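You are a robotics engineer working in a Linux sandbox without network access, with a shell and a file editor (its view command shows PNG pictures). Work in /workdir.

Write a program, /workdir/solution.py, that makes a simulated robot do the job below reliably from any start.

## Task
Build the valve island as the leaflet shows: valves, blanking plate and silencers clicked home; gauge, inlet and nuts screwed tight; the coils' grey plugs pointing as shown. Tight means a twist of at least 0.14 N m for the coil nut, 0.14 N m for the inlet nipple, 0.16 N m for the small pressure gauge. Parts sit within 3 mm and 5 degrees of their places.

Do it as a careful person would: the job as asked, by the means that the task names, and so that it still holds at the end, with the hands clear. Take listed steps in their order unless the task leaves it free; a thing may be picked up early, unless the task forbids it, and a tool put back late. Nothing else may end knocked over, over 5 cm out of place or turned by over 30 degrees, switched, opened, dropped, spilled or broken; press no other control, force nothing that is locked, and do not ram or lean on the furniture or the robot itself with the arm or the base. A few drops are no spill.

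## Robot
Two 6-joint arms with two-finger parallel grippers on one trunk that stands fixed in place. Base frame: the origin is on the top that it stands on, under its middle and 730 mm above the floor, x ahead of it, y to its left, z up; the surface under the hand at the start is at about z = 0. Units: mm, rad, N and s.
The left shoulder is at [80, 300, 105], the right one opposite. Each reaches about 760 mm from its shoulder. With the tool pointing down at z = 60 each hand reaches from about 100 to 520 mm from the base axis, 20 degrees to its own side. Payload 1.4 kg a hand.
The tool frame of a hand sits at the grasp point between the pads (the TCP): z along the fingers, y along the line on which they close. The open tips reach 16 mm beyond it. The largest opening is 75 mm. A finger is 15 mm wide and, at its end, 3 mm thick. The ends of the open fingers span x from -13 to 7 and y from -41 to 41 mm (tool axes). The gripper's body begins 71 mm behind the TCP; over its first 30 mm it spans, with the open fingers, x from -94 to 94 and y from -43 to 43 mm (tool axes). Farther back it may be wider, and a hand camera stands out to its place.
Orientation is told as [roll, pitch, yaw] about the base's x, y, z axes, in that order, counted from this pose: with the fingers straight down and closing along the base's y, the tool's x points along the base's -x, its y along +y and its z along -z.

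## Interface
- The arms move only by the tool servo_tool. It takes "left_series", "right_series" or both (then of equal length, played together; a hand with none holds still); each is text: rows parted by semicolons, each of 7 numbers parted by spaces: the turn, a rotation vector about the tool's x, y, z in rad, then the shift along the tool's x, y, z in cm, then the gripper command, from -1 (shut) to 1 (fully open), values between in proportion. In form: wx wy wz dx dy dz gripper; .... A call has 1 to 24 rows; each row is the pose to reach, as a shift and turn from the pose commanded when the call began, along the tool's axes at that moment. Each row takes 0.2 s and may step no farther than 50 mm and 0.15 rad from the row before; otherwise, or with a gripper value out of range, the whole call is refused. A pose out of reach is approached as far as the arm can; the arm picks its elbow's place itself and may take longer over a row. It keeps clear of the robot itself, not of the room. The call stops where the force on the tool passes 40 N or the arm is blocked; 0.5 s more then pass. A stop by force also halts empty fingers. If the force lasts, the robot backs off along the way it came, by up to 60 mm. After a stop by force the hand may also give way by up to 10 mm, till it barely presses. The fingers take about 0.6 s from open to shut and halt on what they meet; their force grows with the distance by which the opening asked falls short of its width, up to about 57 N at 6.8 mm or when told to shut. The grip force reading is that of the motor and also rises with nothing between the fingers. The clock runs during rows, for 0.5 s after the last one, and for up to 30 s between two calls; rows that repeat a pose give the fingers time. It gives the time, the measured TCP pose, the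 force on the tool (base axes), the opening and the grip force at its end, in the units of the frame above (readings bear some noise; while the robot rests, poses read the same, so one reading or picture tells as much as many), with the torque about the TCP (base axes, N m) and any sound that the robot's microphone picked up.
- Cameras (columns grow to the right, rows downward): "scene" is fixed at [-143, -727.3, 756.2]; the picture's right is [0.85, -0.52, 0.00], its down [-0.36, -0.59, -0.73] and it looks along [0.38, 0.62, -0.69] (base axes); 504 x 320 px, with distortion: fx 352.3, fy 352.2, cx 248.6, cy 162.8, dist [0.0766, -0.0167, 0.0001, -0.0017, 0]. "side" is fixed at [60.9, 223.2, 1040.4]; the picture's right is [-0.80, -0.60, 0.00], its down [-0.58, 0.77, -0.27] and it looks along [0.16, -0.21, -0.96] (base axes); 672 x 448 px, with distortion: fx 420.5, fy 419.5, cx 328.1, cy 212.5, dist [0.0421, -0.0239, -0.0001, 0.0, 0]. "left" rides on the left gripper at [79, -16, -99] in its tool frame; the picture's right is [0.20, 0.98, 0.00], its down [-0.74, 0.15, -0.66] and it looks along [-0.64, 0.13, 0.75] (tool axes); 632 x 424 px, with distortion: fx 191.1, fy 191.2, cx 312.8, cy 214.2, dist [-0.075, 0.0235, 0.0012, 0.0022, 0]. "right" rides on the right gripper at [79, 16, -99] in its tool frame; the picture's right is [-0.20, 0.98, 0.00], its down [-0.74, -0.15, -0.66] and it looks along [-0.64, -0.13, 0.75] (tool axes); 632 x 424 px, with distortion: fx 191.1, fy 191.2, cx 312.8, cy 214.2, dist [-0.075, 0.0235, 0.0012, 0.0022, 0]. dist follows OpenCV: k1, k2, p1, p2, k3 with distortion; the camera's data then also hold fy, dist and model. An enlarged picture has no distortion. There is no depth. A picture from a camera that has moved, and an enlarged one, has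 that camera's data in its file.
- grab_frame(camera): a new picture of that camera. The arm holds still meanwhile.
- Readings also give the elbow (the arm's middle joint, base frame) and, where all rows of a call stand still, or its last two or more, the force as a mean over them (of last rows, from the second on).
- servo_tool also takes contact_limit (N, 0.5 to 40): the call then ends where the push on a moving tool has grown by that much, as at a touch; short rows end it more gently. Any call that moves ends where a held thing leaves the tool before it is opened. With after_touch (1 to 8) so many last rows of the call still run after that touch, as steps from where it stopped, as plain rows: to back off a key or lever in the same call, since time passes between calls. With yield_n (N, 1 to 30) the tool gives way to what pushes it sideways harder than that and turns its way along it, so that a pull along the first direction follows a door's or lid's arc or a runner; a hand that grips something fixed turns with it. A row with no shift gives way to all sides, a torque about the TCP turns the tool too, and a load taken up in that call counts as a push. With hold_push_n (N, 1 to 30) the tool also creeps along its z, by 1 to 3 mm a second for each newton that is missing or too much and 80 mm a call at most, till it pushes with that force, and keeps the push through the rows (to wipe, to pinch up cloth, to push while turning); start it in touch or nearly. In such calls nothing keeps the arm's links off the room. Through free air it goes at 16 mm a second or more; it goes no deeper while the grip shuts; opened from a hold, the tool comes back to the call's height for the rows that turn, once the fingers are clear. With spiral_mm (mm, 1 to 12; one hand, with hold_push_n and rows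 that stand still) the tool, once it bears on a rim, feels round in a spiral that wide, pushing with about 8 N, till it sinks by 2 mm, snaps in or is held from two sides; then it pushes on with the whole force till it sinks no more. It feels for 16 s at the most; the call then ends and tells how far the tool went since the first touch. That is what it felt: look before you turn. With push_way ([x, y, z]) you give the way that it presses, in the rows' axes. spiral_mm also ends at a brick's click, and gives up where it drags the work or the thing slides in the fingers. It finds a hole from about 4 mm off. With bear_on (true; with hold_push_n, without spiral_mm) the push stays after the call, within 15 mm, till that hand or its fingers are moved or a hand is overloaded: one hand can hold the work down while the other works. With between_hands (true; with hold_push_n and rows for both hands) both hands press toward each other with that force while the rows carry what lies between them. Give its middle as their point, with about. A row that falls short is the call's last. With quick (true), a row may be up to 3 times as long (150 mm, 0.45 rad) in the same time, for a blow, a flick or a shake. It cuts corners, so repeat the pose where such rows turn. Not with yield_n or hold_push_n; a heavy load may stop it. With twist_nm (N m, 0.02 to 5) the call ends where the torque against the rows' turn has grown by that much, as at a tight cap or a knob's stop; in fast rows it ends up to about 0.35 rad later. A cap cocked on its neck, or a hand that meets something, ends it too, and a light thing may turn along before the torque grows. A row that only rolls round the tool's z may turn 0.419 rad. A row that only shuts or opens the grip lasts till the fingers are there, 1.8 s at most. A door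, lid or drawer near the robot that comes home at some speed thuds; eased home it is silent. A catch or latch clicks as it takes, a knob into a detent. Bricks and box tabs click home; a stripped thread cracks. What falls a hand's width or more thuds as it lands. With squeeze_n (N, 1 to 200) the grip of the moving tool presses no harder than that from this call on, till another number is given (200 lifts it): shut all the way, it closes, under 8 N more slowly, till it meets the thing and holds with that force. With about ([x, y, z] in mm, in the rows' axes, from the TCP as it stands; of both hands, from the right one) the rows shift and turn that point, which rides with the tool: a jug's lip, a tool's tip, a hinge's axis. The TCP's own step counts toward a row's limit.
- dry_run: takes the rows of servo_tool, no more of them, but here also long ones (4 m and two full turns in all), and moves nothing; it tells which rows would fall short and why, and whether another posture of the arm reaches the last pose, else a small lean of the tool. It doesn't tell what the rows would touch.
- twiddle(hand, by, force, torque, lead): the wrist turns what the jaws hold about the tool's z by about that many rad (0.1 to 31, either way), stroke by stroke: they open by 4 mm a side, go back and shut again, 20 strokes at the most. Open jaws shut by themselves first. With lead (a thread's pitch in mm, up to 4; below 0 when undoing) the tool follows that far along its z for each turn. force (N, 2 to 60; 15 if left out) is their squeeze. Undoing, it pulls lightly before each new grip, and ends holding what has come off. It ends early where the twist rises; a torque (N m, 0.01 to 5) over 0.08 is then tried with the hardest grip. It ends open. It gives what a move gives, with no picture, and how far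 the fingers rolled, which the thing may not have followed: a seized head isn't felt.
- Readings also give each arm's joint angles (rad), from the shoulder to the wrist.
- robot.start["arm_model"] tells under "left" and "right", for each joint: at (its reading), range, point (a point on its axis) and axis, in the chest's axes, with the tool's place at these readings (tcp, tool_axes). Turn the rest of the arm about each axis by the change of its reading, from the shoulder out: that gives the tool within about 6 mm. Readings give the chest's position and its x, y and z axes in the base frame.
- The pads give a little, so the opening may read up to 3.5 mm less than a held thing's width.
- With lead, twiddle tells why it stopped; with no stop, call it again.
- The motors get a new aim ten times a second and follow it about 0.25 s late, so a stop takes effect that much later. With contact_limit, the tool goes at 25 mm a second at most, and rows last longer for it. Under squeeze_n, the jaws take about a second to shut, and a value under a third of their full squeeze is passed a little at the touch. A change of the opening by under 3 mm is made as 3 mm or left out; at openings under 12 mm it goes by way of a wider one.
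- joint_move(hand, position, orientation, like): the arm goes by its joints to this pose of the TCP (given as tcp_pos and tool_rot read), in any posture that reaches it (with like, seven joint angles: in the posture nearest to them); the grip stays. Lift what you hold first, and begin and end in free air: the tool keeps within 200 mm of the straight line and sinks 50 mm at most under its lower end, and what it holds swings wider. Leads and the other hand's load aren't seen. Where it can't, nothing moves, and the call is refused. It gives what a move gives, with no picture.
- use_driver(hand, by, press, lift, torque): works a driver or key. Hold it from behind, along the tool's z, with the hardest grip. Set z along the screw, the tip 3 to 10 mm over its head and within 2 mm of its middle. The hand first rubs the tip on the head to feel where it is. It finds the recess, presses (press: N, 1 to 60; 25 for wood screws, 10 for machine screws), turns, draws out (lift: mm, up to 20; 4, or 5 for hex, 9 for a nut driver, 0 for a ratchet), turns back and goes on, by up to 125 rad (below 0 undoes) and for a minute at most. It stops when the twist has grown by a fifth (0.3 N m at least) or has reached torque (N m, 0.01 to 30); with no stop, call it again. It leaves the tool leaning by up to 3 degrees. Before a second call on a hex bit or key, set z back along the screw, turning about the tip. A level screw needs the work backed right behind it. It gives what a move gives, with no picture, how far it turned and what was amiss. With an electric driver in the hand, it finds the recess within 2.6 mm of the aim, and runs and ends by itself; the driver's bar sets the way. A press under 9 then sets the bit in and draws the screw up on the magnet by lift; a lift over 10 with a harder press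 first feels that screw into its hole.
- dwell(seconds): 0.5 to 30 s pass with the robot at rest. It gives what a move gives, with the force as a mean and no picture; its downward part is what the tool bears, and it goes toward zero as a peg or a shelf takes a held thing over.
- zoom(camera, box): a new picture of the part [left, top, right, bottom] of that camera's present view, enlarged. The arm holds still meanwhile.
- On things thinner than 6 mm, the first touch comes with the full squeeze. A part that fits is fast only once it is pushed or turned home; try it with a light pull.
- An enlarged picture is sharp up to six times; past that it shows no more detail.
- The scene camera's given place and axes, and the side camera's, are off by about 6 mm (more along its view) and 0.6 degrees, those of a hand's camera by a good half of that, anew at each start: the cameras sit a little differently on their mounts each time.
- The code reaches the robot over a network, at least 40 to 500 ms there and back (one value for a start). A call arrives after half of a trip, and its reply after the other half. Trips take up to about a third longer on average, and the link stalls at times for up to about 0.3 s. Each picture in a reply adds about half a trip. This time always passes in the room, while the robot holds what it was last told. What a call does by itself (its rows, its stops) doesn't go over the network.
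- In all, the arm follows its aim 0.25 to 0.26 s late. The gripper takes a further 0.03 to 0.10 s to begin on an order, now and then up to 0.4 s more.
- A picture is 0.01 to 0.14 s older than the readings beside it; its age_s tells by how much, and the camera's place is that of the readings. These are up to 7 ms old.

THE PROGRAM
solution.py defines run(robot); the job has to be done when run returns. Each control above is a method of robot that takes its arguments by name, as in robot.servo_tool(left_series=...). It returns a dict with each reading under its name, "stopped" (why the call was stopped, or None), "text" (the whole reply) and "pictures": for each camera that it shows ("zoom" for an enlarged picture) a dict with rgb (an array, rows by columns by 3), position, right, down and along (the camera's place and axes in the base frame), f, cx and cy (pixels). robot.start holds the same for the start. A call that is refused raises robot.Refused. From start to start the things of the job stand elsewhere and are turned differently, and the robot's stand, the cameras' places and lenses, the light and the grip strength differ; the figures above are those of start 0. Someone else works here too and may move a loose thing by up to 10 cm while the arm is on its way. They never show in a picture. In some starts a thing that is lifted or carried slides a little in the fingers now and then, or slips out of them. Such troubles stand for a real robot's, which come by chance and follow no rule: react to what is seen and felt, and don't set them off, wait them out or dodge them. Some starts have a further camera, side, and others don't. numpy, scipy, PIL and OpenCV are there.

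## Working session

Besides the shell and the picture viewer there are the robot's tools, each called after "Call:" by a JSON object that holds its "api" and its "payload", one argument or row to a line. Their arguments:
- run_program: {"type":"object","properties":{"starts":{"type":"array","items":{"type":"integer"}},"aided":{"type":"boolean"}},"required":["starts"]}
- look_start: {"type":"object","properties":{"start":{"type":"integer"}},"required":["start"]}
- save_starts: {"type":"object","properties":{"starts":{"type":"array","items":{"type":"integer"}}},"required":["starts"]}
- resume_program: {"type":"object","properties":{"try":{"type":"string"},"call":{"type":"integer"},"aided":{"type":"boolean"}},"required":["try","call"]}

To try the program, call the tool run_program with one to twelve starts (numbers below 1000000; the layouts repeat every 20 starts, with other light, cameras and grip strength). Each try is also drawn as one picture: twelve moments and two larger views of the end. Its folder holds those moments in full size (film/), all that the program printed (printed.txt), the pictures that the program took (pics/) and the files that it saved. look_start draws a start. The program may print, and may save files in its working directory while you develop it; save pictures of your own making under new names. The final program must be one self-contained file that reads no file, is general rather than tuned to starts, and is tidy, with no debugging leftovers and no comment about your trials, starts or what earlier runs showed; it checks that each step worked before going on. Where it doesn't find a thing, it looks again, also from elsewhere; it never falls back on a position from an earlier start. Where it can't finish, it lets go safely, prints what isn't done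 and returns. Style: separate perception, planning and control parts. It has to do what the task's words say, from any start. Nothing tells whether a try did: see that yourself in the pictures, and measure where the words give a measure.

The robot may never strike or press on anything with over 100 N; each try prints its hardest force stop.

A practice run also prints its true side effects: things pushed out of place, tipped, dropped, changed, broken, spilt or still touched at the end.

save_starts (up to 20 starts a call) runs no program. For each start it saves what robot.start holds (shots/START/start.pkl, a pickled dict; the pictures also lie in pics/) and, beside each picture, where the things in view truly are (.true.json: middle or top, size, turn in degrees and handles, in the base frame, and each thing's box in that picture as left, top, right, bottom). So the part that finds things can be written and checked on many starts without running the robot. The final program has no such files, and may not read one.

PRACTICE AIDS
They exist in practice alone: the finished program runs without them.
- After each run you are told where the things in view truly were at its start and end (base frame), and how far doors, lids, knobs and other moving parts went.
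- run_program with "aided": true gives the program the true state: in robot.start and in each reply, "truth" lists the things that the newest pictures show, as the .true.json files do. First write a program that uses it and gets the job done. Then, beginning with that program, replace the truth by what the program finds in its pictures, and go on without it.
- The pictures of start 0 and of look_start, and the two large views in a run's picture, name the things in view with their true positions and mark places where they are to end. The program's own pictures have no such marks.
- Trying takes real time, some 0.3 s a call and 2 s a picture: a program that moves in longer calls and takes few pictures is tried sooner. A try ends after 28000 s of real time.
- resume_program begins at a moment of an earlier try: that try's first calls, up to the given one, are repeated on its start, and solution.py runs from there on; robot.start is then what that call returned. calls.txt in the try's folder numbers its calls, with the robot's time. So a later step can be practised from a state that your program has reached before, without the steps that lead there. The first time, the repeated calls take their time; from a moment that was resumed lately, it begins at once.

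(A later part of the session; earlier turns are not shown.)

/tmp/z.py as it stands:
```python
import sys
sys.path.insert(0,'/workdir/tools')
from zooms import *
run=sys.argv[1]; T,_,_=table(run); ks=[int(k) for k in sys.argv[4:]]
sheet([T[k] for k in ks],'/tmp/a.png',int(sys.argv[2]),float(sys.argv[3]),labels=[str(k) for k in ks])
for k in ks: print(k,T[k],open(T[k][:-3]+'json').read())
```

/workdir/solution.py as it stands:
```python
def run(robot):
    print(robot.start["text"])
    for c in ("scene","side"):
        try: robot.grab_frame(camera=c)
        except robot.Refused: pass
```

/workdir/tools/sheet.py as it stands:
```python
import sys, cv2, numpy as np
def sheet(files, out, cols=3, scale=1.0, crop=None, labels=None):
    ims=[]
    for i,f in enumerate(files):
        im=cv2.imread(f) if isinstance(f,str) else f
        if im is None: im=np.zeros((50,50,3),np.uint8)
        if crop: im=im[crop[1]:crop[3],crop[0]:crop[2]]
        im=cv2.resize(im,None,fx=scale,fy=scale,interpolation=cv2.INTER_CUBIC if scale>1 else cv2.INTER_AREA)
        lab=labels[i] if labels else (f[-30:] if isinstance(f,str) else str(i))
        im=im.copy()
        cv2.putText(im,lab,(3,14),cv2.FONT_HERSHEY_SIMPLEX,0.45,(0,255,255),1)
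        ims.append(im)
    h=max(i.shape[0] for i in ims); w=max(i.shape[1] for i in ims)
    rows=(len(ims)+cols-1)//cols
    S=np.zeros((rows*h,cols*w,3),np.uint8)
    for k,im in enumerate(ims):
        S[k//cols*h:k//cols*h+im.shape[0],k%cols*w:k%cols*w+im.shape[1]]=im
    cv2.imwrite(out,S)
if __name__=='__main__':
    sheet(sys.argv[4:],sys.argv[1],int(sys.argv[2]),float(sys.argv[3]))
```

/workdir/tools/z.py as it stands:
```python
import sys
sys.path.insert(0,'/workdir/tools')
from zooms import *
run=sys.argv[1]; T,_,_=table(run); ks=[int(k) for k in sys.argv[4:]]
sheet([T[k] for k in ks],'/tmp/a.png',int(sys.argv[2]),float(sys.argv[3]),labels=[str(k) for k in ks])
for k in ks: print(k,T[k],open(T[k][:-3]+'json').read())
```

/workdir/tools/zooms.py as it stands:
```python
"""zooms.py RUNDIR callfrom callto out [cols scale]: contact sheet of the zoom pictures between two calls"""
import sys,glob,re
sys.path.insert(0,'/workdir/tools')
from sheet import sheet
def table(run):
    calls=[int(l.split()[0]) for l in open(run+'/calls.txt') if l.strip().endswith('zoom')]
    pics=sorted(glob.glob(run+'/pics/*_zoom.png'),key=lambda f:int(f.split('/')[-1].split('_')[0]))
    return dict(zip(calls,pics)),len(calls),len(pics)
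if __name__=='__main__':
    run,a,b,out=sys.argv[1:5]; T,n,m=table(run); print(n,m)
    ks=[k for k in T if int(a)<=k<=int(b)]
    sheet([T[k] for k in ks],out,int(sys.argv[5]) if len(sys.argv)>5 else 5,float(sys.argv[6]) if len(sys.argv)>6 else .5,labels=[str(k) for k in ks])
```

Call:
{"api": "resume_program", "payload": {
  "try": "045_start110",
  "call": 596
}}

```text
start 110: the program ran to its end; ended at 1152 s after 2 calls; force stops 0; side effects: vi red is still touched; picture: runs/046_start110/film.png
truly, at the start (base frame, mm): valve manifold middle [232.0, 6.0, 20.0], turned 139.0 degrees; solenoid coil middle [404.0, 426.0, 23.0], turned -50.0 degrees; solenoid coil middle [361.0, 363.0, 23.0], turned -162.0 degrees; solenoid coil middle [443.0, 278.0, 23.0], turned 3.0 degrees; blue valve middle [247.0, 237.0, 22.0], turned 166.0 degrees; coil nut middle [252.0, -191.0, 10.0], turned -171.0 degrees; red valve middle [205.0, 434.0, 22.0], turned 90.0 degrees; coil nut middle [211.0, -161.0, 6.0], turned -68.0 degrees; green valve middle [273.0, 310.0, 43.0], turned -90.0 degrees; coil nut middle [339.0, -393.0, 15.0], turned -5.0 degrees; blanking plate middle [443.0, -260.0, 17.0], turned -124.0 degrees; silencer middle [450.0, -414.0, 17.0], turned 82.0 degrees; silencer middle [422.0, -208.0, 17.0], turned 172.0 degrees; inlet nipple middle [338.0, -235.0, 19.0], turned -5.0 degrees; small pressure gauge middle [286.0, -390.0, 27.0], turned 174.0 degrees; valve board middle [318.0, 310.0, 10.0], turned -90.0 degrees
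truly, at the end (base frame, mm): valve manifold middle [236.0, 21.0, 20.0], turned 144.0 degrees; solenoid coil middle [404.0, 426.0, 23.0], turned -50.0 degrees; solenoid coil middle [361.0, 363.0, 23.0], turned -162.0 degrees; solenoid coil middle [443.0, 278.0, 23.0], turned 3.0 degrees; blue valve middle [341.0, 33.0, 44.0], turned 149.0 degrees; coil nut middle [252.0, -191.0, 10.0], turned -171.0 degrees; red valve middle [203.0, 433.0, 51.0], turned 90.0 degrees; coil nut middle [211.0, -161.0, 6.0], turned -68.0 degrees; green valve middle [273.0, 310.0, 43.0], turned -90.0 degrees; coil nut middle [339.0, -393.0, 15.0], turned -5.0 degrees; blanking plate middle [443.0, -260.0, 17.0], turned -124.0 degrees; silencer middle [177.0, 89.0, 45.0], turned 59.0 degrees; silencer middle [152.0, 56.0, 45.0], turned 51.0 degrees; inlet nipple middle [135.0, 94.0, 45.0], turned 114.0 degrees; small pressure gauge middle [334.0, -51.0, 42.0], turned -12.0 degrees; black plug middle [206.0, 515.0, 7.0], turned 90.0 degrees
time_s: 1152.3
left_tcp_pos: [184.3, 413.0, 64.8]
left_tool_rot: [0.04, -0.494, 1.389]
left_contact_force: [-0.6, 0.7, -2.4]
left_moment: [-0.01, 0.02, 0.01]
left_finger_gap: 7.7
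left_grip_force: 57.9
left_joint angles: [-0.529, -0.607, 0.0, 2.496, 0.946, 1.967, 0.808]
left_elbow: [-53.0, 234.2, 322.1]
right_tcp_pos: [269.2, -342.0, 242.3]
right_tool_rot: [-0.002, -0.391, -0.199]
right_contact_force: [0.3, 0.1, -0.4]
right_moment: [-0.03, 0.0, 0.01]
right_finger_gap: 25.6
right_grip_force: 0.1
right_joint angles: [-0.197, -0.297, 0.0, 1.595, 1.452, 1.573, 0.002]
right_elbow: [4.0, -288.9, 356.9]
left joints allow a turn about the tool's z of: [0.524, -1.222]
chest position: [0.1, -0.1, 105.0]
chest axes: [[1.0, 0.0, 0.0], [0.0, 1.0, 0.0], [0.0, 0.0, 1.0]]
```

Call:
{"api": "resume_program", "payload": {
  "try": "045_start110",
  "call": 584
}}

```text
start 110: the program ran to its end; ended at 1127 s after 2 calls; force stops 0; side effects: vi blue is still touched; picture: runs/047_start110/film.png
truly, at the start (base frame, mm): valve manifold middle [232.0, 6.0, 20.0], turned 139.0 degrees; solenoid coil middle [404.0, 426.0, 23.0], turned -50.0 degrees; solenoid coil middle [361.0, 363.0, 23.0], turned -162.0 degrees; solenoid coil middle [443.0, 278.0, 23.0], turned 3.0 degrees; blue valve middle [247.0, 237.0, 22.0], turned 166.0 degrees; coil nut middle [252.0, -191.0, 10.0], turned -171.0 degrees; red valve middle [205.0, 434.0, 22.0], turned 90.0 degrees; coil nut middle [211.0, -161.0, 6.0], turned -68.0 degrees; green valve middle [273.0, 310.0, 43.0], turned -90.0 degrees; coil nut middle [339.0, -393.0, 15.0], turned -5.0 degrees; blanking plate middle [443.0, -260.0, 17.0], turned -124.0 degrees; silencer middle [450.0, -414.0, 17.0], turned 82.0 degrees; silencer middle [422.0, -208.0, 17.0], turned 172.0 degrees; inlet nipple middle [338.0, -235.0, 19.0], turned -5.0 degrees; small pressure gauge middle [286.0,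 -390.0, 27.0], turned 174.0 degrees; valve board middle [318.0, 310.0, 10.0], turned -90.0 degrees
truly, at the end (base frame, mm): valve manifold middle [236.0, 21.0, 20.0], turned 144.0 degrees; solenoid coil middle [404.0, 426.0, 23.0], turned -50.0 degrees; solenoid coil middle [361.0, 363.0, 23.0], turned -162.0 degrees; solenoid coil middle [443.0, 278.0, 23.0], turned 3.0 degrees; blue valve middle [297.0, -24.0, 66.0], turned 144.0 degrees; coil nut middle [252.0, -191.0, 10.0], turned -171.0 degrees; red valve middle [205.0, 434.0, 22.0], turned 90.0 degrees; coil nut middle [211.0, -161.0, 6.0], turned -68.0 degrees; green valve middle [273.0, 310.0, 43.0], turned -90.0 degrees; coil nut middle [339.0, -393.0, 15.0], turned -5.0 degrees; blanking plate middle [443.0, -260.0, 17.0], turned -124.0 degrees; silencer middle [177.0, 89.0, 45.0], turned 59.0 degrees; silencer middle [152.0, 56.0, 45.0], turned 51.0 degrees; inlet nipple middle [135.0, 94.0, 45.0], turned 114.0 degrees; small pressure gauge middle [334.0, -51.0, 42.0], turned -12.0 degrees; fittings board middle [323.0, -324.0, 13.0], turned -84.0 degrees
time_s: 1127.1
left_tcp_pos: [298.3, -16.5, 66.0]
left_tool_rot: [0.019, -0.066, -0.651]
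left_contact_force: [-1.7, 2.6, 18.3]
left_mean force: [-1.14, 2.28, 18.71]
left_moment: [-0.33, -0.15, 0.01]
left_finger_gap: 57.6
left_grip_force: 58.3
left_joint angles: [0.911, 0.616, 0.0, 1.243, 1.225, 1.606, 0.26]
left_elbow: [166.1, 164.0, 321.1]
right_tcp_pos: [269.1, -342.0, 242.1]
right_tool_rot: [-0.002, -0.391, -0.199]
right_contact_force: [-0.8, 0.2, 0.2]
right_mean force: [-0.13, 0.02, 0.14]
right_moment: [-0.01, -0.03, -0.02]
right_finger_gap: 25.6
right_grip_force: 0.1
right_joint angles: [-0.197, -0.297, 0.0, 1.595, 1.452, 1.573, 0.002]
right_elbow: [4.1, -288.9, 356.8]
left joints allow a turn about the tool's z of: [2.443, -1.745]
chest position: [0.1, -0.1, 105.0]
chest axes: [[1.0, 0.0, 0.0002], [0.0, 1.0, 0.0], [-0.0002, 0.0, 1.0]]
heard: snap
```

Call:
{"api": "resume_program", "payload": {
  "try": "045_start110",
  "call": 589
}}

```text
start 110: the program ran to its end; ended at 1141 s after 2 calls; force stops 0; side effects: vi blue is still touched; picture: runs/048_start110/film.png
truly, at the start (base frame, mm): valve manifold middle [232.0, 6.0, 20.0], turned 139.0 degrees; solenoid coil middle [404.0, 426.0, 23.0], turned -50.0 degrees; solenoid coil middle [361.0, 363.0, 23.0], turned -162.0 degrees; solenoid coil middle [443.0, 278.0, 23.0], turned 3.0 degrees; blue valve middle [247.0, 237.0, 22.0], turned 166.0 degrees; coil nut middle [252.0, -191.0, 10.0], turned -171.0 degrees; red valve middle [205.0, 434.0, 22.0], turned 90.0 degrees; coil nut middle [211.0, -161.0, 6.0], turned -68.0 degrees; green valve middle [273.0, 310.0, 43.0], turned -90.0 degrees; coil nut middle [339.0, -393.0, 15.0], turned -5.0 degrees; blanking plate middle [443.0, -260.0, 17.0], turned -124.0 degrees; silencer middle [450.0, -414.0,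 17.0], turned 82.0 degrees; silencer middle [422.0, -208.0, 17.0], turned 172.0 degrees; inlet nipple middle [338.0, -235.0, 19.0], turned -5.0 degrees; small pressure gauge middle [286.0, -390.0, 27.0], turned 174.0 degrees; valve board middle [318.0, 310.0, 10.0], turned -90.0 degrees
truly, at the end (base frame, mm): valve manifold middle [236.0, 21.0, 20.0], turned 144.0 degrees; solenoid coil middle [404.0, 426.0, 23.0], turned -50.0 degrees; solenoid coil middle [361.0, 363.0, 23.0], turned -162.0 degrees; solenoid coil middle [443.0, 278.0, 23.0], turned 3.0 degrees; blue valve middle [297.0, -23.0, 66.0], turned 144.0 degrees; coil nut middle [252.0, -191.0, 10.0], turned -171.0 degrees; red valve middle [205.0, 434.0, 22.0], turned 90.0 degrees; coil nut middle [211.0, -161.0, 6.0], turned -68.0 degrees; green valve middle [273.0, 310.0, 43.0], turned -90.0 degrees; coil nut middle [339.0, -393.0, 15.0], turned -5.0 degrees; blanking plate middle [443.0, -260.0, 17.0], turned -124.0 degrees; silencer middle [177.0, 89.0, 45.0], turned 59.0 degrees; silencer middle [152.0, 56.0, 45.0], turned 51.0 degrees; inlet nipple middle [135.0, 94.0, 45.0], turned 114.0 degrees; small pressure gauge middle [334.0, -51.0, 42.0], turned -12.0 degrees; fittings board middle [323.0, -324.0, 13.0], turned -84.0 degrees
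time_s: 1140.9
left_tcp_pos: [294.1, -21.5, 96.1]
left_tool_rot: [-0.005, -0.068, -0.653]
left_contact_force: [-1.7, 1.0, -1.1]
left_mean force: [-1.33, 0.66, -0.6]
left_moment: [-0.03, 0.01, 0.03]
left_finger_gap: 19.0
left_grip_force: 0.7
left_joint angles: [0.918, 0.614, 0.0, 1.124, 1.335, 1.585, 0.265]
left_elbow: [165.1, 163.0, 321.1]
right_tcp_pos: [269.1, -342.0, 242.1]
right_tool_rot: [-0.002, -0.391, -0.199]
right_contact_force: [-0.8, 0.2, 0.2]
right_mean force: [-0.08, 0.02, 0.1]
right_moment: [-0.01, -0.03, -0.02]
right_finger_gap: 25.6
right_grip_force: 0.1
right_joint angles: [-0.197, -0.297, 0.0, 1.595, 1.452, 1.573, 0.002]
right_elbow: [4.1, -288.9, 356.8]
left joints allow a turn about the tool's z of: [2.443, -1.745]
chest position: [0.1, -0.1, 105.0]
chest axes: [[1.0, 0.0, 0.0], [0.0, 1.0, 0.0], [0.0, 0.0, 1.0]]
```

```bash
cd /workdir; cat src/50_space.py src/60_arm.py
```

```text
# ======================================================================================
# Planning: free space, paths and viewpoints
# ======================================================================================

class Relief:
    """The heights of what stands on the table, for asking how clear of it points are."""

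    CELL, CORNER, SIZE = 1.5, np.array([-150.0, -780.0]), (620, 1040)
    RADII = (0, 1.5, 3, 4.5, 7.5, 12, 21, 45)

    def __init__(self, things):
        heights = np.zeros(self.SIZE, np.float32)
        for shape, place in things:
            for solid in shape.solids:
                self.raise_to(heights, solid, place)
        self.layers = [heights]
        for inner, outer in zip(self.RADII, self.RADII[1:]):
            width = 2 * round((outer - inner) / self.CELL) + 1
            brush = cv2.getStructuringElement(cv2.MORPH_ELLIPSE, (width, width))
            self.layers.append(cv2.dilate(self.layers[-1], brush))
        self.layers = np.array(self.layers).reshape(len(self.RADII), -1)

    def cells(self, points):
        return np.rint((points[..., :2] - self.CORNER) / self.CELL).astype(np.int32).clip(
            0, np.array(self.SIZE) - 1)

    def raise_to(self, heights, solid, place):
        cells = self.cells(carry(place, solid.corners))
        (x0, y0), (x1, y1) = cells.min(0), cells.max(0) + 1
        grid = np.moveaxis(np.mgrid[x0:x1, y0:y1], 0, -1) * self.CELL + self.CORNER
        top, bottom = np.full(grid.shape[:2], np.inf), np.full(grid.shape[:2], -np.inf)
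        for *normal, offset in solid.planes @ inverse(place):
            level = (0.5 * np.hypot(*normal[:2]) - offset - grid @ normal[:2]) / (normal[2] or 1e-9)
            top, bottom = (np.minimum(top, level), bottom) if normal[2] >= 0 else (top, np.maximum(bottom, level))
        patch = heights[x0:x1, y0:y1]
        patch[:] = np.where(top >= bottom, np.maximum(patch, top), patch)

    def height(self, points, layer=0):
        cells = self.cells(points)
        return self.layers[layer][cells[..., 0] * self.SIZE[1] + cells[..., 1]]

    def clearance(self, points):
        """The least clearance within each set of points, up to 21 mm; below 0 when inside."""
        cells = self.cells(points)
        index = cells[..., 0] * self.SIZE[1] + cells[..., 1]
        over = [(points[..., 2] - layer[index]).min(-1) for layer in self.layers[:-1]]
        sideways = [np.maximum(gap, radius) for gap, radius in zip(over[1:], self.RADII)]
        return np.min([over[0], *sideways], 0).clip(None, self.RADII[-2])


@cache
def hand_points(gap, side):
    """Points on the fingers' ends, on the rest of the hand, and the hand's corners."""
    shape = hand_shape(gap, side)
    ends = np.r_[Shape(finger_solids(gap), spacing=4.0).points, shape.corners]
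    rest = np.r_[shape.points, shape.corners, shape.surface(120)[0]]
    return ends[ends[:, 2] > -14], rest[rest[:, 2] <= -14], shape.corners


def distance_to_rod(points, start, end):
    span, points = (end - start)[..., None, :], points - start[..., None, :]
    share = ((points * span).sum(-1) / (span * span).sum(-1)).clip(0, 1)
    return norm(points - share[..., None] * span).min(-1)


def limb_points(frames):
    """The knuckle, its motor, the wrist, the elbow, and the middles of forearm and upper arm."""
    shoulder, elbow, wrist, knuckle = (frame[..., :3, 3] for frame in frames[:4])
    return np.stack([knuckle, knuckle - 60 * frames[3][..., :3, 0], wrist, elbow,
                     (wrist + elbow) / 2, (shoulder + elbow) / 2], -2)


def clear_of_itself(arm, joints, corners):
    """Whether the robot, going by its own readings, finds the hand off its arm and off the pole."""
    frames = link_frames(arm.base, joints)
    shoulder, elbow, _, knuckle = (frame[..., :3, 3] for frame in frames[:4])
    hand = carry(frames[-1], corners)
    return ((((knuckle - arm.base) * frames[0][..., :3, 0]).sum(-1) > 70)
            & (distance_to_rod(limb_points(frames)[..., :3, :], shoulder, elbow) > 145)
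            & (distance_to_rod(hand, shoulder, elbow) > 60)
            & (distance_to_rod(hand, arm.base, shoulder) > 85)
            & (norm(hand[..., :2]).min(-1) > 62))


def room_for(arm, joints, gap, relief, load=None):
    """The clearance of the fingers' ends, and of the rest of the arm with the load's points."""
    ends, rest, corners = hand_points(int(np.ceil(gap)), arm.side)
    frames = link_frames(arm.foot, joints + arm.errors)
    limbs = limb_points(frames)
    free = ((limbs[..., 2] - relief.height(limbs, -1)).min(-1) > 50) & clear_of_itself(arm, joints, corners)
    rest = relief.clearance(carry(frames[-1], rest if load is None else np.r_[rest, load]))
    return relief.clearance(carry(frames[-1], ends)), np.where(free, rest, np.minimum(rest, -10))


def folded(heading):
    """A posture with the hand high and near the arm's foot."""
    return np.array([heading, -0.3, 1.6, 1.45, 0.0, 0.0])


def hover_over(arm, tool, relief, least, room, load=None):
    """Joints for a clear pose over the tool's; it leans outward where the arm needs that."""
    across = unit(np.cross(tool[:3, 3] - arm.foot, Z))
    rises, leans = grid_of(least + np.array([0, 10, 20, 35, 50, 70]), [0, 0.08, 0.16, 0.25, 0.4]).reshape(-1, 2).T
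    tools = pose(position=tool[:3, 3] + rises[:, None] * Z) @ turn(across, leans) @ pose(tool[:3, :3])
    joints = arm.joints_for(tools)
    joints = joints[joint_margin(joints) > 0.02]
    if len(joints):
        return joints[np.minimum(np.minimum(*room_for(arm, joints, arm.opening, relief, load)), room).argmax()]
    return None


def tour(postures, start):
    """The postures' indices in an order that keeps the ways short."""
    left, order = list(range(len(postures))), []
    while left:
        order.append(left.pop(norm(postures[left] - start).argmin()))
        start = postures[order[-1]]
    return order


def spread_out(points, count, first=0):
    """The indices of points that lie far from each other."""
    chosen, distances = [first], norm(points - points[first])
    while len(chosen) < min(count, len(points)):
        chosen.append(distances.argmax())
        distances = np.minimum(distances, norm(points - points[chosen[-1]]))
    return chosen


def way_lengths(path):
    return np.r_[0, np.cumsum(np.abs(np.diff(path, axis=0)) @ [400, 400, 400, 240, 170, 100])]


class Route:
    """Plans the joints from an arm's aim to a goal."""

    def __init__(self, arm, goal, relief, load=None):
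        self.arm, self.goal, self.relief, self.load = arm, goal, relief, load
        self.at_start, self.at_goal = self.room(np.array([arm.aim, goal]))

    def room(self, joints):
        return np.minimum(*room_for(self.arm, joints, self.arm.gap, self.relief, self.load))

    def room_needed(self, path):
        """20 mm, but less near the ends."""
        gone = way_lengths(path)
        return np.minimum(self.at_start + gone / 10, self.at_goal + (gone[-1] - gone) / 10).clip(None, 21) - 1

    @staticmethod
    def detours(joints):
        raised, fold = np.array([0, -0.55, -0.15, 0, 0, 0]), (folded(joints[0]) - joints) * [1, 1, 1, 1, 1, 0]
        return joints + np.array([0 * raised, raised / 4, raised / 2, fold / 2, raised, fold])

    def by_way_of(self, vias):
        corners = [self.arm.aim, *np.clip(vias, JOINT_LOW + 0.03, JOINT_HIGH - 0.03), self.goal]
        path = np.concatenate([np.linspace(a, b, 2 + int(np.abs(b - a).max() / 0.04))
                               for a, b in zip(corners, corners[1:])])
        lack = (self.room_needed(path) - self.room(path)).clip(0)
        return lack.max() + lack.mean(), vias, path

    def lowered(self, path):
        """The path, as low as there is room for, so that a load that slips doesn't fall far."""
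        tools, gone = self.arm.tool_at(path), way_lengths(path)
        depths, going = np.zeros(len(path)), np.arange(1, len(path) - 1)
        while len(going):
            joints = self.arm.joints_for(moved(tools[going], -(depths[going, None] + 8) * Z))
            fine = joint_margin(joints) > 0.03
            fine[fine] = self.room(joints[fine]) >= 20
            going = going[fine]
            depths[going] += 8
        depths = (depths + 1.5 * np.abs(gone[:, None] - gone)).min(1)
        joints = self.arm.joints_for(moved(tools, -depths[:, None] * Z))
        return np.where(depths[:, None] > 0, joints, path)

    def plan(self):
        """The path, by way of two higher postures where needed; None if there is none."""
        pairs, best = sorted(np.ndindex(6, 6), key=sum), (np.inf, None, None)
        for count in range(300):
            if count < len(pairs):
                vias = np.array([self.detours(self.arm.aim)[pairs[count][0]],
                                 self.detours(self.goal)[pairs[count][1]]])
            else:
                vias = best[1] + RANDOM.normal(size=(2, 6)) * RANDOM.random((2, 1)) * [0.3, 0.2, 0.3, 0.3, 0.3, 1]
            best = min(best, self.by_way_of(vias), key=lambda way: way[0])
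            if best[0] <= count / 30:
                return best[2] if self.load is None else self.lowered(best[2])
        return None


def viewpoints(arm, target, distance, relief, slants=(0.3, 0.6, 0.9), load=None):
    """Clear postures whose camera sees the target past the fingers, and the lines of sight."""
    sights = np.array([turn(Z, bearing)[:3, :3] @ [np.sin(slant), 0, np.cos(slant)]
                       for slant in slants for bearing in circle_steps(12)])
    looking = np.array([aligning(Z, -sight) for sight in sights])
    looking[:, :3, 3] = target + distance * sights
    cameras = (looking[:, None, None] @ turn(Z, circle_steps(16))[:, None]
               @ turn(X, [-0.2, -0.55]))
    joints = arm.joints_for(cameras.reshape(-1, 4, 4) @ inverse(arm.mount))
    sights = np.repeat(sights, 32, 0)
    fine = joint_margin(joints) > 0.1
    joints, sights = joints[fine], sights[fine]
    fine = tilt_of(arm.tool_at(joints) @ TOOL_DOWN) < 1.15
    joints, sights = joints[fine], sights[fine]
    fine = np.minimum(*room_for(arm, joints, arm.gap, relief, load)) >= 20
    return joints[fine], sights[fine]
# ======================================================================================
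# Control: one arm
# ======================================================================================

OPEN = 75.0
STIFFNESS = np.array([80, 80, 80, 10, 10, 10]) * 1e3   # of each joint, N mm / rad
FRICTION = np.array([4, 10, 8, 6, 6, 7]) * 1e-3        # by which each joint trails its aim


def camera_pose(data):
    left, _, right = np.linalg.svd(np.array([data["right"], data["down"], data["along"]]).T)
    return pose(left @ right, data["position"])


class Setback(Exception):
    """A step went wrong; the job takes it up again from how things stand."""


class Stuck(Exception):
    """The job can't go on."""


class Lost(Setback):
    """A part, or the manifold, is not where it was thought to be."""

    def __init__(self, thing):
        super().__init__(f"the {thing.kind.name if thing.kind else 'manifold'} is not where it was")
        self.thing = thing


class Arm:
    """Joint values are as the motors read them; poses are true ones, as far as calibrated."""

    def __init__(self, robot, hand):
        self.robot, self.hand = robot, hand
        self.side = 1 if hand == "left" else -1
        self.base = self.foot = np.array([60.0, 300.0 * self.side, 0.0])
        self.note(robot.start)
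        self.start_rates = jacobian(self.base, self.joints)[:3]
        self.aim, self.opening = self.joints.copy(), OPEN
        self.lens = robot.start["pictures"][hand]
        self.given_mount = inverse(forward(self.base, self.joints)) @ camera_pose(self.lens)
        self.mount, self.errors = self.given_mount, np.zeros(6)
        self.gains = white_balance([self.lens["rgb"]])
        self.parking, self.heard = folded(0.2 * self.side), ""
        self.mishaps = []                 # postures in which the present step has gone wrong

    def note(self, reply):
        def reading(name):
            return np.array(reply[f"{self.hand}_{name}"], float)
        rotation = Rotation.from_euler("xyz", reading("tool_rot")).as_matrix()
        self.joints = backward(self.base, pose(rotation, reading("tcp_pos")) @ TOOL_DOWN)
        self.gap, self.moment = float(reading("finger_gap")), reading("moment")
        self.reply = reply
        return reply

    @property
    def tool(self):
        return self.tool_at(self.joints)

    def tool_at(self, joints):
        return forward(self.foot, joints + self.errors)

    def joints_for(self, tools):
        return backward(self.foot, tools) - self.errors

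    def play(self, rows, **options):
        """Sends joint aims, one for each fifth of a second."""
        rows = np.clip(rows, JOINT_LOW, JOINT_HIGH)
        for first in range(0, len(rows), 24):
            part = rows[first:first + 24]
            steps = between(forward(self.foot, self.aim), forward(self.foot, part))
            grip = np.full(len(part), self.opening / OPEN * 2 - 1)
            text = "; ".join(" ".join(f"{number:.5f}" for number in row)
                             for row in np.c_[steps[:, 3:], steps[:, :3] / 10, grip])
            try:
                reply = self.note(self.robot.servo_tool(**{f"{self.hand}_series": text}, **options))
            except self.robot.Refused as refusal:
                raise Setback(f"a move was refused: {refusal}") from refusal
            self.heard += reply["text"]
            if "out of reach" in reply["text"]:
                reply["stopped"] = "out of reach"
            if reply["stopped"]:
                self.take_up()
                break
            self.aim = part[-1].copy()
        return reply

    def anchor(self):
        """Tells the robot the aim as a whole; rows only tell its changes, and their errors add up."""
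        tool = forward(self.base, self.aim) @ TOOL_DOWN
        with suppress(self.robot.Refused):
            self.note(self.robot.joint_move(
                hand=self.hand, position=tool[:3, 3].tolist(),
                orientation=Rotation.from_matrix(tool[:3, :3]).as_euler("xyz").tolist(),
                like=[float(angle) for angle in self.reply[f"{self.hand}_joint angles"]]))

    def take_up(self):
        """Makes the pose that the arm has reached its aim."""
        self.aim = self.joints.clip(JOINT_LOW, JOINT_HIGH)
        self.anchor()

    def follow(self, path, pace=35.0, hold=1, **options):
        """Goes along a dense path of joints at `pace` mm a row, easing in and out."""
        path = np.vstack([self.aim, path])
        if not np.isfinite(path).all():
            raise Setback("a pose is out of reach")
        tools = forward(self.foot, path)
        steps = between(tools[:-1], tools[1:])
        cost = np.maximum(norm(steps[:, :3]) / pace, norm(steps[:, 3:]) / min(0.135, pace / 120))
        marks = np.r_[0, np.cumsum(cost + 1e-9)]
        count = int(np.ceil(marks[-1] + 1.5))
        speeds = np.minimum(1, np.minimum(np.arange(1, count + 1) / 2, np.arange(count, 0, -1) / 3))
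        rows = np.array([np.interp(speeds.cumsum() / speeds.sum() * marks[-1], marks, column)
                         for column in path.T]).T
        return self.play(np.vstack([rows] + [rows[-1]] * hold), **options)

    def swing(self, joints, **options):
        return self.follow(np.linspace(self.aim, joints, 30), **options)

    def lead_for(self, joints, force=(0, 0, 0), torque=(0, 0, 0), point=None):
        """How far the aim has to lead these joints for a force at a point, and a torque (N mm)."""
        lever = np.zeros(3) if point is None else point - self.tool_at(joints)[:3, 3]
        load = np.r_[force, np.cross(lever, force) + torque]
        return jacobian(self.foot, joints + self.errors).T @ load / STIFFNESS

    def trace(self, tools, pace=12.0, lead=0.0, **options):
        """Goes through tool poses from where the arm is, with each joint led by its friction."""
        path = np.vstack([self.joints, self.joints_for(tools)])
        reached = np.isfinite(path).all(1)
        if not reached[1:].any():
            raise Setback("a pose is out of reach")
        path, lead = path[reached], np.broadcast_to(lead, (len(tools), 6))[reached[1:]]
        recent = path[1:] - path[np.maximum(np.arange(1, len(path)) - 4, 0)]
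        return self.follow(path[1:] + FRICTION * np.tanh(recent / 0.0015) + lead, pace, **options)

    def glide(self, tool, pace=12.0, **options):
        start = self.tool
        return self.trace(start @ as_pose(np.linspace(0, 1, 13)[1:, None] * between(start, tool)), pace, **options)

    def rise(self, height):
        return self.glide(moved(self.tool, height * Z))

    def relax(self):
        """Takes the aim back to where the arm is, so that it presses on nothing."""
        return self.swing(self.joints.copy(), pace=10.0)

    def set_opening(self, opening, **options):
        self.opening = float(np.clip(opening, 0, OPEN))
        return self.play([self.aim] * 2, **options)

    def shoot(self, point=None, span=60.0, box=None):
        """A picture of `span` mm to each side of a point, or of a box of the camera's view."""
        camera = self.tool @ self.mount
        width, height = self.lens["rgb"].shape[1::-1]
        if box is None:
            local = carry(inverse(camera), point)
            slope = local[:2] / max(local[2], 20)
            bend = 1 + np.polyval([self.lens["dist"][1], self.lens["dist"][0], 0], min(slope @ slope, 2))
            middle = slope * bend * self.lens["f"] + [self.lens["cx"], self.lens["cy"]]
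            half = np.clip(span * self.lens["f"] * norm(local) / max(local[2], 20) ** 2, 36, 200)
            half = np.array([1.5, 1]) * 2 * round(half / 2)
            middle = np.rint(middle).clip(half, [width, height] - half)
            box = (*(middle - half), *(middle + half))
        data = self.robot.zoom(camera=self.hand, box=[int(edge) for edge in box])["pictures"]["zoom"]
        picture = Picture(data, camera, self.gains, self, self.joints.copy())
        picture.in_front = [(hand_in_view(round(self.gap, 1)), inverse(self.mount))]
        return picture
```

```bash
cd /workdir; cp backup/solution_045.py solution.py; cat src/55_grasps.py src/57_berth.py
```

```text
# ======================================================================================
# Planning: grasps, and the way of a part to its seat
# ======================================================================================

TIP = 16.0                 # the fingers end this far beyond the TCP
LIFT = 30.0                # straight way above each grasp
PLAYS = (5.0, 2.5)         # between a loose part and each finger that comes to take it
SEAT_PLAY = 3.5            # between a fitted part and each finger that lets go of it
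PAD = grid_of(np.arange(-7, 4.1, 1), [0.0], np.arange(-2, TIP + 0.1, 1.5)).reshape(-1, 3)


@dataclass
class Grasps:
    tools: np.ndarray                 # the tool's poses in the part's frame
    widths: np.ndarray
    costs: np.ndarray

    def turned(self, turns):
        """These grasps, in each of the turns."""
        return Grasps((turns[:, None] @ self.tools).reshape(-1, 4, 4),
                      np.tile(self.widths, len(turns)), np.tile(self.costs, len(turns)))


@cache
def grasps_of(kind, offsets=(0,)):
    """All grasps whose pads lie well on the part while the rest of the hand keeps off it.

    The grip's point lies at several depths between the pads, and at these offsets across them."""
    shape, found = kind.body, []
    turns = (turn(Y, circle_steps(48))[:, None] @ turn(Z, [0, np.pi])).reshape(-1, 4, 4)
    seatings = pose(position=grid_of(offsets, [0], np.array([3.5, 7, 11]) - TIP).reshape(-1, 3))
    for point, direction, width in kind.grips:
        tools = (shift(*point) @ aligning(Y, direction) @ turns[:, None] @ seatings).reshape(-1, 4, 4)
        touch = np.min([(shape.depth(carry(tools, PAD + side * (width / 2 - 0.5) * Y)) > 0).mean(1)
                        for side in (1, -1)], 0)
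        ends, rest, _ = hand_points(int(width) + 3, 1)
        fingers = np.r_[ends[::2], rest[norm(rest) < 70], PAD[::3] + (width / 2 + 1) * Y,
                        PAD[::3] - (width / 2 + 1) * Y]
        fine = touch > 0.07
        fine[fine] = shape.depth(carry(tools[fine], fingers)).max(1) < 0
        cost = 0.25 / touch[fine] + norm(point - shape.centre) / 25
        found.append((tools[fine], np.full(len(cost), width), cost))
    return Grasps(*map(np.concatenate, zip(*found)))


def opening_for(width, play):
    return min(width + 2 * play, OPEN)


def way_out(tools):
    """The direction along the pads that is nearest to straight up."""
    return unit(Z - tools[..., :3, 1] * tools[..., 2:3, 1])


def over_table(tools, widths):
    """Whether the open hand stays above z = 0."""
    fine = np.zeros(len(tools), bool)
    for width in np.unique(widths):
        corners, these = hand_points(int(width) + 10, 1)[2], widths == width
        heights = tools[these, 2, :3] @ corners.T + tools[these, 2, 3:]
        fine[these] = (heights > np.where(corners[:, 2] > -14, 1.2, 2.5)).all(1)
    return fine


def strain(arm, tools, widths, relief, rise=LIFT, play=5.0, leeway=1.2):
    """A cost for holding the open hand at each pose and rising from it; endless where it can't."""
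    if len(tools) > 10000:
        return np.concatenate([strain(arm, *half, relief, rise, play, leeway)
                               for half in zip(np.array_split(tools, 2), np.array_split(widths, 2))])
    costs = np.full(len(tools), np.inf)
    near = np.flatnonzero(over_table(tools, widths) & (norm(tools[:, :3, 3] - arm.foot) < 700))
    joints = arm.joints_for(tools[near])
    margin = np.minimum(joint_margin(joints), joint_margin(arm.joints_for(moved(tools[near], rise * Z))))
    for width in np.unique(widths):
        these = np.flatnonzero((widths[near] == width) & (margin > 0.03))
        for chunk in np.array_split(these, 1 + len(these) // 500):
            ends, rest = room_for(arm, joints[chunk], opening_for(width, play), relief)
            fine = (ends >= leeway) & (rest >= 2 * leeway)
            costs[near[chunk[fine]]] = (3 / ends[fine].clip(0.5) + 6 / rest[fine].clip(1)
                                        + 0.12 / margin[chunk[fine]])
    for mishap in arm.mishaps:
        costs[near] += 4 * np.exp(-np.nan_to_num(norm(joints - mishap) / 0.3) ** 2)
    return costs + 3 * np.abs(tools[:, 2, 1])


def grounded(shape, place):
    return moved(place, -carry(place, shape.corners)[:, 2].min() * Z)


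@cache
def holds_of(kind):
    """The ways to hold a kind that stands at the origin, or is tipped and will settle there.

    For each: the grasp's index, the stance's index, the tip, the held pose and the settled one."""
    shape, grasps, rows = kind.body, grasps_of(kind), []
    for stance, up in enumerate(kind.stands):
        rest = grounded(shape, aligning(up, Z) @ inverse(shift(*shape.centre)))
        corners, left = carry(rest, shape.corners), np.ones(len(grasps.tools), bool)
        tips = [(0.0, X), *product((kind.slack / 2, kind.slack), (X, -X, Y, -Y))]
        for (tip, way), twin in product(tips, kind.turns):
            edge = pose(position=way * (corners[corners[:, 2] < 1] @ way).max())
            held = grounded(shape, edge @ turn(np.cross(Z, way), tip) @ inverse(edge) @ rest @ twin)
            tools = held @ grasps.tools
            fine = left & (np.abs(tools[:, 2, 1]) < 0.06 + tip) & over_table(tools, grasps.widths)
            rows += [(index, stance, tip, held, rest @ twin) for index in np.flatnonzero(fine)]
            left &= ~fine
    return [np.array(column) for column in zip(*rows)]


def free_spots(scene, relief, arms, radius, shunned):
    """Level, roomy places on or between the boards: some near each arm, some that both can reach."""
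    def around(diameter):
        return spots[:, None] + np.c_[ring(diameter, 16), np.zeros(16)]

    right, left = sorted(board.place[1, 3] for board in scene.boards)
    spots = grid_of(np.arange(150, 470, 10.0), np.arange(right - 110, left + 110, 10.0), [0.0]).reshape(-1, 3)
    spots[:, 2] = relief.height(spots)
    for point in shunned:
        spots = spots[norm(spots[:, :2] - point[:2]) > 110]
    if len(scene.clutter):
        spots = spots[cKDTree(scene.clutter[:, :2]).query(spots[:, :2], [4])[0][:, 0] > radius + 5]
    spots = spots[(relief.height(spots, 6) < np.minimum(spots[:, 2], BOARD_TOP) + 1)
                  & (relief.height(around(44)).min(1) > spots[:, 2] - 1)]
    uneven = (np.abs(relief.height(around(2 * radius + 6), 3) - spots[:, 2:]) > 1).mean(1)
    crowd = np.mean([relief.height(around(diameter), 6) > 25 for diameter in (70, 130, 220)], (0, 2))
    outs, chosen = np.array([norm(spots - arm.foot) for arm in arms]), []
    for out in (*outs, outs.max(0)):
        count = len(chosen) + 4
        for spot in spots[np.argsort(4 * uneven + 4 * crowd + np.abs(out - 320) / 80)]:
            if len(chosen) < count and all(norm(spot - other) > 45 for other in chosen):
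                chosen.append(spot)
    return np.reshape(chosen, (-1, 3))


def rests_freely(shape, places, relief):
    """Whether the shape stands on level ground at these poses, with room round it."""
    points = carry(places, shape.outline)
    floor = points[..., 2].min(1, keepdims=True)
    return ((relief.height(points, 4) < floor + 1.5) & (relief.height(points) > floor - 1.5)).all(1)


@dataclass
class Move:
    """One pick and put."""

    arm: object
    part: Thing
    grasp: np.ndarray
    width: float
    play: float                       # between each open finger and the part
    goal: np.ndarray                  # the part's pose as the fingers open
    rest: np.ndarray                  # its pose afterwards
    seat: Seat                        # None where it is only set down
    cost: float
    origin: np.ndarray                # its pose before

    @property
    def holds(self):
        return self.arm.opening == 0 and self.arm.gap > max(self.width - 12, 4)

    @property
    def load(self):
        """The held part's outline in the tool's frame."""
        return carry(inverse(self.grasp), self.part.shape.outline) if self.part.state == "held" else None


class Planner:
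    """Plans backward for one kind: what each grasp leads to, for each arm, and at what cost."""

    def __init__(self, scene, kind, reliefs, shunned=()):
        self.scene, self.kind, self.reliefs, self.shunned = scene, kind, reliefs, shunned
        self.grasps = grasps_of(kind)
        self.costs = {arm: np.full(len(self.grasps.tools), np.inf) for arm in reliefs}
        self.puts = {arm: {} for arm in reliefs}

    def offer(self, arm, indices, costs, goals, rests, seat=None):
        """Keeps for each grasp the cheapest way to put the part."""
        costs = costs + self.grasps.costs[indices]
        order = np.argsort(costs)
        for best in order[np.unique(indices[order], return_index=True)[1]]:
            if costs[best] < self.costs[arm][indices[best]]:
                self.costs[arm][indices[best]] = costs[best]
                self.puts[arm][indices[best]] = goals[best], rests[best], seat

    def add_seat(self, seat, manifold):
        """Offers the seat to the grasps that suit it; a thread needs the round grip, on its axis."""
        tools, widths = self.kind.turns[:, None] @ self.grasps.tools, self.grasps.widths
        leans, screwed = np.pi - tilt_of(tools), seat.way == "screw"
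        coaxial = (norm(tools[..., :2, 3]) < 0.1) & (widths == widths[0])
        ways, indices = np.nonzero((leans <= seat.lean + 0.01) & (coaxial | (not screwed)))
        goals = manifold @ seat.centred @ self.kind.turns[ways]
        tools = goals @ self.grasps.tools[indices]
        for arm, relief in self.reliefs.items():
            costs, *further = (strain(arm, tools @ roll, widths[indices], relief, seat.travel + 8, SEAT_PLAY)
                               for roll in turn(Z, np.arange(0, 0.1 + 2 * screwed, 0.25)))
            costs += 1.5 * leans[ways, indices] * (seat.lean < 0.5) + 0.5 * np.isinf(np.cumsum(further, 0)).sum(0)
            self.offer(arm, indices, costs, goals, goals, seat)

    @cached_property
    def stagings(self):
        """Every hold at every free spot and heading: grasp, rest's number, tip, poses and strains."""
        indices, stances, tips, held, settled = holds_of(self.kind)
        relief = next(iter(self.reliefs.values()))
        spots = free_spots(self.scene, relief, self.reliefs, self.kind.shape.radius, self.shunned)
        ontos = on_table(spots[:, :1], spots[:, 1:2], circle_steps(12), spots[:, 2:])
        rests = ontos[:, :, None] @ settled[np.unique(stances, return_index=True)[1]]
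        free = rests_freely(self.kind.body, rests.reshape(-1, 4, 4), relief).reshape(rests.shape[:3])
        spot, heading, hold = np.nonzero(free[..., np.unique(stances, return_inverse=True)[1]])
        onto = ontos[spot, heading]
        alike = (np.abs(settled[hold, 2, 2]) > 0.99) & (self.kind.shape.folds > 2)
        numbers = (spot * 12 + heading * ~alike) * len(self.kind.stands) + stances[hold]
        tools = onto @ (held @ self.grasps.tools[indices])[hold]
        strains = {arm: strain(arm, tools, self.grasps.widths[indices[hold]], relief)
                   + 0.7 * (np.pi - tilt_of(tools)) for arm, relief in self.reliefs.items()}
        fine = np.isfinite(np.min(list(strains.values()), 0))
        onto, hold = onto[fine], hold[fine]
        return (indices[hold], numbers[fine], tips[hold], onto @ held[hold], onto @ settled[hold],
                {arm: costs[fine] for arm, costs in strains.items()})

    def add_staging(self, at_most=np.inf):
        """Offers to set the part down, at the cost of the best way on from there."""
        indices, numbers, tips, goals, rests, strains = self.stagings
        onward = np.full(numbers.max(initial=0) + 1, at_most)
        for arm, costs in strains.items():
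            np.minimum.at(onward, numbers, np.where(tips, np.inf, costs + self.costs[arm][indices]))
        for arm, costs in strains.items():
            self.offer(arm, indices, 2 + costs + 8 * tips + onward[numbers], goals, rests)

    def moves(self, part, reliefs, chance):
        """For each arm and opening, the best move that begins with the part as it lies."""
        for (arm, relief), play in product(reliefs.items(), PLAYS):
            usable = np.isfinite(self.costs[arm]) & np.ones((len(self.kind.turns), 1), bool)
            ways, indices = np.nonzero(usable)
            grasps, widths = self.kind.turns[ways] @ self.grasps.tools[indices], self.grasps.widths[indices]
            totals = (self.costs[arm][indices] + chance * RANDOM.random(len(ways)) + 15 / play - 3
                      + strain(arm, part.place @ grasps, widths, relief, play=play))
            if np.isfinite(totals).any():
                best = totals.argmin()
                *places, seat = self.puts[arm][indices[best]]
                yield Move(arm, part, grasps[best], widths[best], play,
                           *(places @ inverse(self.kind.turns[ways[best]])), seat, totals[best], part.place)


def cheapest(moves):
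    return min(moves, key=lambda move: move.cost, default=None)


def can_take(part, reliefs):
    grasps = grasps_of(part.kind).turned(part.kind.turns)
    return any(np.isfinite(strain(arm, part.place @ grasps.tools, grasps.widths, relief, play=play)).any()
               for (arm, relief), play in product(reliefs.items(), PLAYS))


def plan_toward(scene, seat, reliefs, chance, ignored=()):
    """The next move toward filling the seat; `reliefs` gives each arm's, without some things."""
    loose = scene.loose(seat.kind)
    parts = {part: own for part in loose if can_take(part, own := reliefs([part, *ignored]))}
    if not parts:
        return None
    planner = Planner(scene, seat.kind, reliefs([*parts, *ignored] if len(parts) == 1 else ignored))
    planner.add_seat(seat, scene.manifold.place)
    for stages in range(4):
        move = cheapest(move for part, own in parts.items() for move in planner.moves(part, own, chance))
        if stages == 3 or move and move.cost < 9 + 7 * stages:
            return move
        planner.add_staging()


def plan_hold(scene, part, reliefs, chance):
    """A move that takes hold of a fitted part and leaves it in its seat."""
    own = reliefs([part])
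    planner = Planner(scene, part.kind, own)
    planner.add_seat(part.seat, scene.manifold.place)
    return cheapest(planner.moves(part, own, chance))


def plan_removal(scene, part, reliefs, chance, shunned):
    """A move that takes the part anywhere but near these points."""
    planner = Planner(scene, part.kind, reliefs(), shunned)
    planner.add_staging(0.0)
    return cheapest(planner.moves(part, reliefs([part]), chance))


def rescues(scene, part, reliefs, chance):
    """Moves that take a part by any grasp that just fits in, and lay it as it lies on a free spot."""
    shape, grasps = part.kind.body, grasps_of(part.kind, (-6, -3, 0, 3, 6)).turned(part.kind.turns)
    lying = grounded(shape, moved(part.place, -part.centre))
    for (arm, relief), play in product(reliefs([part]).items(), (4.0, 1.5)):
        costs = (grasps.costs + chance * RANDOM.random(len(grasps.costs)) + 6 / play
                 + strain(arm, part.place @ grasps.tools, grasps.widths, relief, play=play, leeway=-0.1))
        spots = free_spots(scene, relief, [arm], shape.radius + 10, [part.centre])
        goals = (on_table(spots[:, :1], spots[:, 1:2], circle_steps(12), spots[:, 2:]) @ lying).reshape(-1, 4, 4)
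        for index in np.argsort(costs)[:10]:
            grasp, width = grasps.tools[index], grasps.widths[index]
            totals = (costs[index] + norm(goals[:, :3, 3] - part.centre) / 100
                      + strain(arm, goals @ grasp, np.full(len(goals), width), relief))
            if np.isfinite(totals).any():
                goal = goals[totals.argmin()]
                yield Move(arm, part, grasp, width, play, goal, goal, None, totals.min(), part.place)


def plan_room(scene, seat, reliefs, chance):
    """A move that takes a hindering part away from the seat, or from a part that could fill it."""
    points = np.array([carry(scene.manifold.place, seat.at), *[part.centre for part in scene.loose(seat.kind)]])
    others, ignored = [part for part in scene.having("loose") if part.kind is not seat.kind], []
    for part in sorted(others, key=lambda part: norm(points - part.centre).min())[:5]:
        removal = plan_removal(scene, part, reliefs, chance, [*points, part.centre])
        if removal:
            ignored.append(part)
            if plan_toward(scene, seat, reliefs, chance, ignored):
                return removal
    return None


def plan_rescue(scene, seat, reliefs, chance):
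    return cheapest(move for part in scene.loose(seat.kind) for move in rescues(scene, part, reliefs, chance))
# ======================================================================================
# Planning: where the manifold should stand, and how to slide it there
# ======================================================================================

SLIDING_GRASPS = (shift(0, 0, TOP + 2) @ turn(Y, np.pi + np.array([0, 0.2, -0.2, 0.4, -0.4]))[:, None]
                  @ turn(Z, [0, np.pi])).reshape(-1, 4, 4)
MANIFOLD_WIDTH, FLANGE = 67.0, MANIFOLD.corners.max(0)[:2]


@dataclass
class Slide:
    arm: object
    grasp: np.ndarray
    path: np.ndarray                  # the manifold's poses
    blockers: list                    # loose parts that have to go first

    @property
    def swept(self):
        return carry(self.path[::3], [[x, 0, 0] for x in (-110, -40, 40, 110)]).reshape(-1, 3)


def berth_costs(places, scene, arms):
    """By how many mm the seats still to be filled lie out of easy reach, at these poses."""
    costs = np.zeros(len(places))
    for kind, far in ((NUT_KIND, 360), (COIL_KIND, 400), (NIPPLE_KIND, 410), (GAUGE_KIND, 410)):
        seats = [seat.at for seat in scene.empty_seats() if seat.kind is kind]
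        if seats:
            parts = np.mean([part.centre for part in scene.loose(kind)] or [np.zeros(3)], 0)
            seats = carry(places, seats)[..., :2]
            out = norm(seats - min(arms, key=lambda arm: norm(arm.foot - parts)).foot[:2])
            costs += ((out - far).clip(0) + (230 - out).clip(0) + (155 - norm(seats)).clip(0)).max(1)
    return costs


def can_finish(scene, place, reliefs):
    """Whether each empty seat can be reached with a grasp that the table allows, at this pose."""
    island = [(MANIFOLD, place)]
    for seat in SEATS:
        if seat in scene.empty_seats():
            planner = Planner(scene, seat.kind, reliefs([scene.manifold, *scene.parts], island))
            planner.add_seat(seat, place)
            if not np.isfinite([costs[holds_of(seat.kind)[0]] for costs in planner.costs.values()]).any():
                return False
        island.append((seat.kind.shape, place @ seat.centred))
    return True


def in_the_way(part, path):
    gaps = (np.abs(carry(inverse(path) @ part.place, part.shape.outline)[..., :2]) - FLANGE).max(2).min(1)
    return gaps[1:].min() < min(gaps[0] - 0.5, 5) or gaps[-1] < 12


def plan_slide(scene, reliefs, unmovable):
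    """The slide that gains most for its trouble, if any."""
    start, arms = levelled(scene.manifold.place), list(reliefs())
    x, y, yaw = *start[:2, 3], yaw_of(start)
    changes = grid_of(np.arange(200, 321, 15) - x, np.arange(-110, 61, 15) - y, np.arange(-1.6, 1.61, 0.16))
    changes = changes.reshape(-1, 3)
    now = berth_costs(start[None], scene, arms)[0] + 200 * (not can_finish(scene, start, reliefs))
    gains = now - berth_costs(on_table(*(changes + [x, y, yaw]).T), scene, arms) - norm(changes * [1, 1, 100]) / 12
    rim, share = MANIFOLD.points[MANIFOLD.points[:, 2] < 1], np.linspace(0, 1, 16)[:, None]
    ground, options = Relief(scene.obstacles([scene.manifold, *scene.parts])), []
    for index, early in product(np.flatnonzero(gains > 8), (1, 2.5, 0.4)):
        path = on_table(*([x, y, yaw] + changes[index] * share ** [1, 1, early]).T)
        rims = carry(path, rim)
        if max(ground.height(rims[first:], layer).max() for first, layer in ((1, 0), (3, 3), (-1, 5))) < 0.5:
            blockers = [part for part in scene.having("loose") if in_the_way(part, path)]
            gain = gains[index] - 15 * len(blockers) - abs(early - 1)
            if gain > 8 and not set(blockers) & unmovable:
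                options.append((gain, path, blockers))
    for _, path, blockers in sorted(options, key=lambda option: -option[0])[:60]:
        tools = (path[::3, None] @ SLIDING_GRASPS).reshape(-1, 4, 4)
        strains = {arm: strain(arm, tools, np.full(len(tools), MANIFOLD_WIDTH), relief).reshape(6, -1).max(0)
                   + np.pi - tilt_of(SLIDING_GRASPS)
                   for arm, relief in reliefs([scene.manifold, *blockers]).items()}
        arm = min(strains, key=lambda arm: strains[arm].min())
        if np.isfinite(strains[arm].min()) and can_finish(scene, path[-1], reliefs):
            return Slide(arm, SLIDING_GRASPS[strains[arm].argmin()], path, blockers)
    return None
```

```bash
cd /workdir && awk '{printf "%s:%d:%s ", $1,$2,substr($4,1,1)}' runs/045_start113/calls.txt | tr ' ' '\n' | awk -F: '$1>=1080 && $1<1200' | tr '\n' ' '; python tools/zooms.py runs/045_start113 1040 1200 /tmp/a.png 8 0.28
```

```text
1080:2109:z 1081:2111:s 1082:2111:z 1083:2115:s 1084:2115:z 1085:2117:s 1086:2118:z 1087:2120:s 1088:2120:z 1089:2122:s 1090:2122:z 1091:2126:s 1092:2126:z 1093:2129:s 1094:2129:z 1095:2131:s 1096:2131:z 1097:2133:s 1098:2133:z 1099:2136:s 1100:2136:z 1101:2140:s 1102:2142:s 1103:2142:z 1104:2145:s 1105:2145:z 1106:2148:s 1107:2148:z 1108:2151:s 1109:2151:z 1110:2153:s 1111:2153:z 1112:2156:s 1113:2156:z 1114:2161:s 1115:2162:z 1116:2163:s 1117:2163:z 1118:2169:s 1119:2169:z 1120:2171:s 1121:2171:z 1122:2175:s 1123:2175:z 1124:2177:s 1125:2177:z 1126:2180:s 1127:2180:z 1128:2184:s 1129:2184:z 1130:2189:s 1131:2191:s 1132:2191:z 1133:2194:s 1134:2194:z 1135:2197:s 1136:2197:z 1137:2199:s 1138:2200:z 1139:2202:s 1140:2202:z 1141:2205:s 1142:2205:z 1143:2207:s 1144:2207:z 1145:2210:s 1146:2210:z 1147:2213:s 1148:2213:z 1149:2216:s 1150:2216:z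 1151:2219:s 1152:2219:z 1153:2224:s 1154:2224:z 1155:2227:s 1156:2229:s 1157:2229:z 1158:2232:s 1159:2232:z 1160:2234:s 1161:2235:z 1162:2237:s 1163:2237:z 1164:2240:s 1165:2240:z 1166:2241:s 1167:2242:z 1168:2244:s 1169:2244:z 1170:2248:s 1171:2248:z 1172:2251:s 1173:2251:z 1174:2256:s 1175:2257:s 1176:2258:z 1177:2260:s 1178:2260:z 1179:2262:s 1180:2262:z 1181:2265:s 1182:2265:z 1183:2268:s 1184:2268:z 1185:2275:s 1186:2276:s 1187:2278:s 1188:2278:z 1189:2281:s 1190:2281:z 1191:2283:s 1192:2284:z 1193:2286:s 1194:2286:z 1195:2289:s 1196:2289:z 1197:2292:s 1198:2292:z 1199:2295:s 558 558
```

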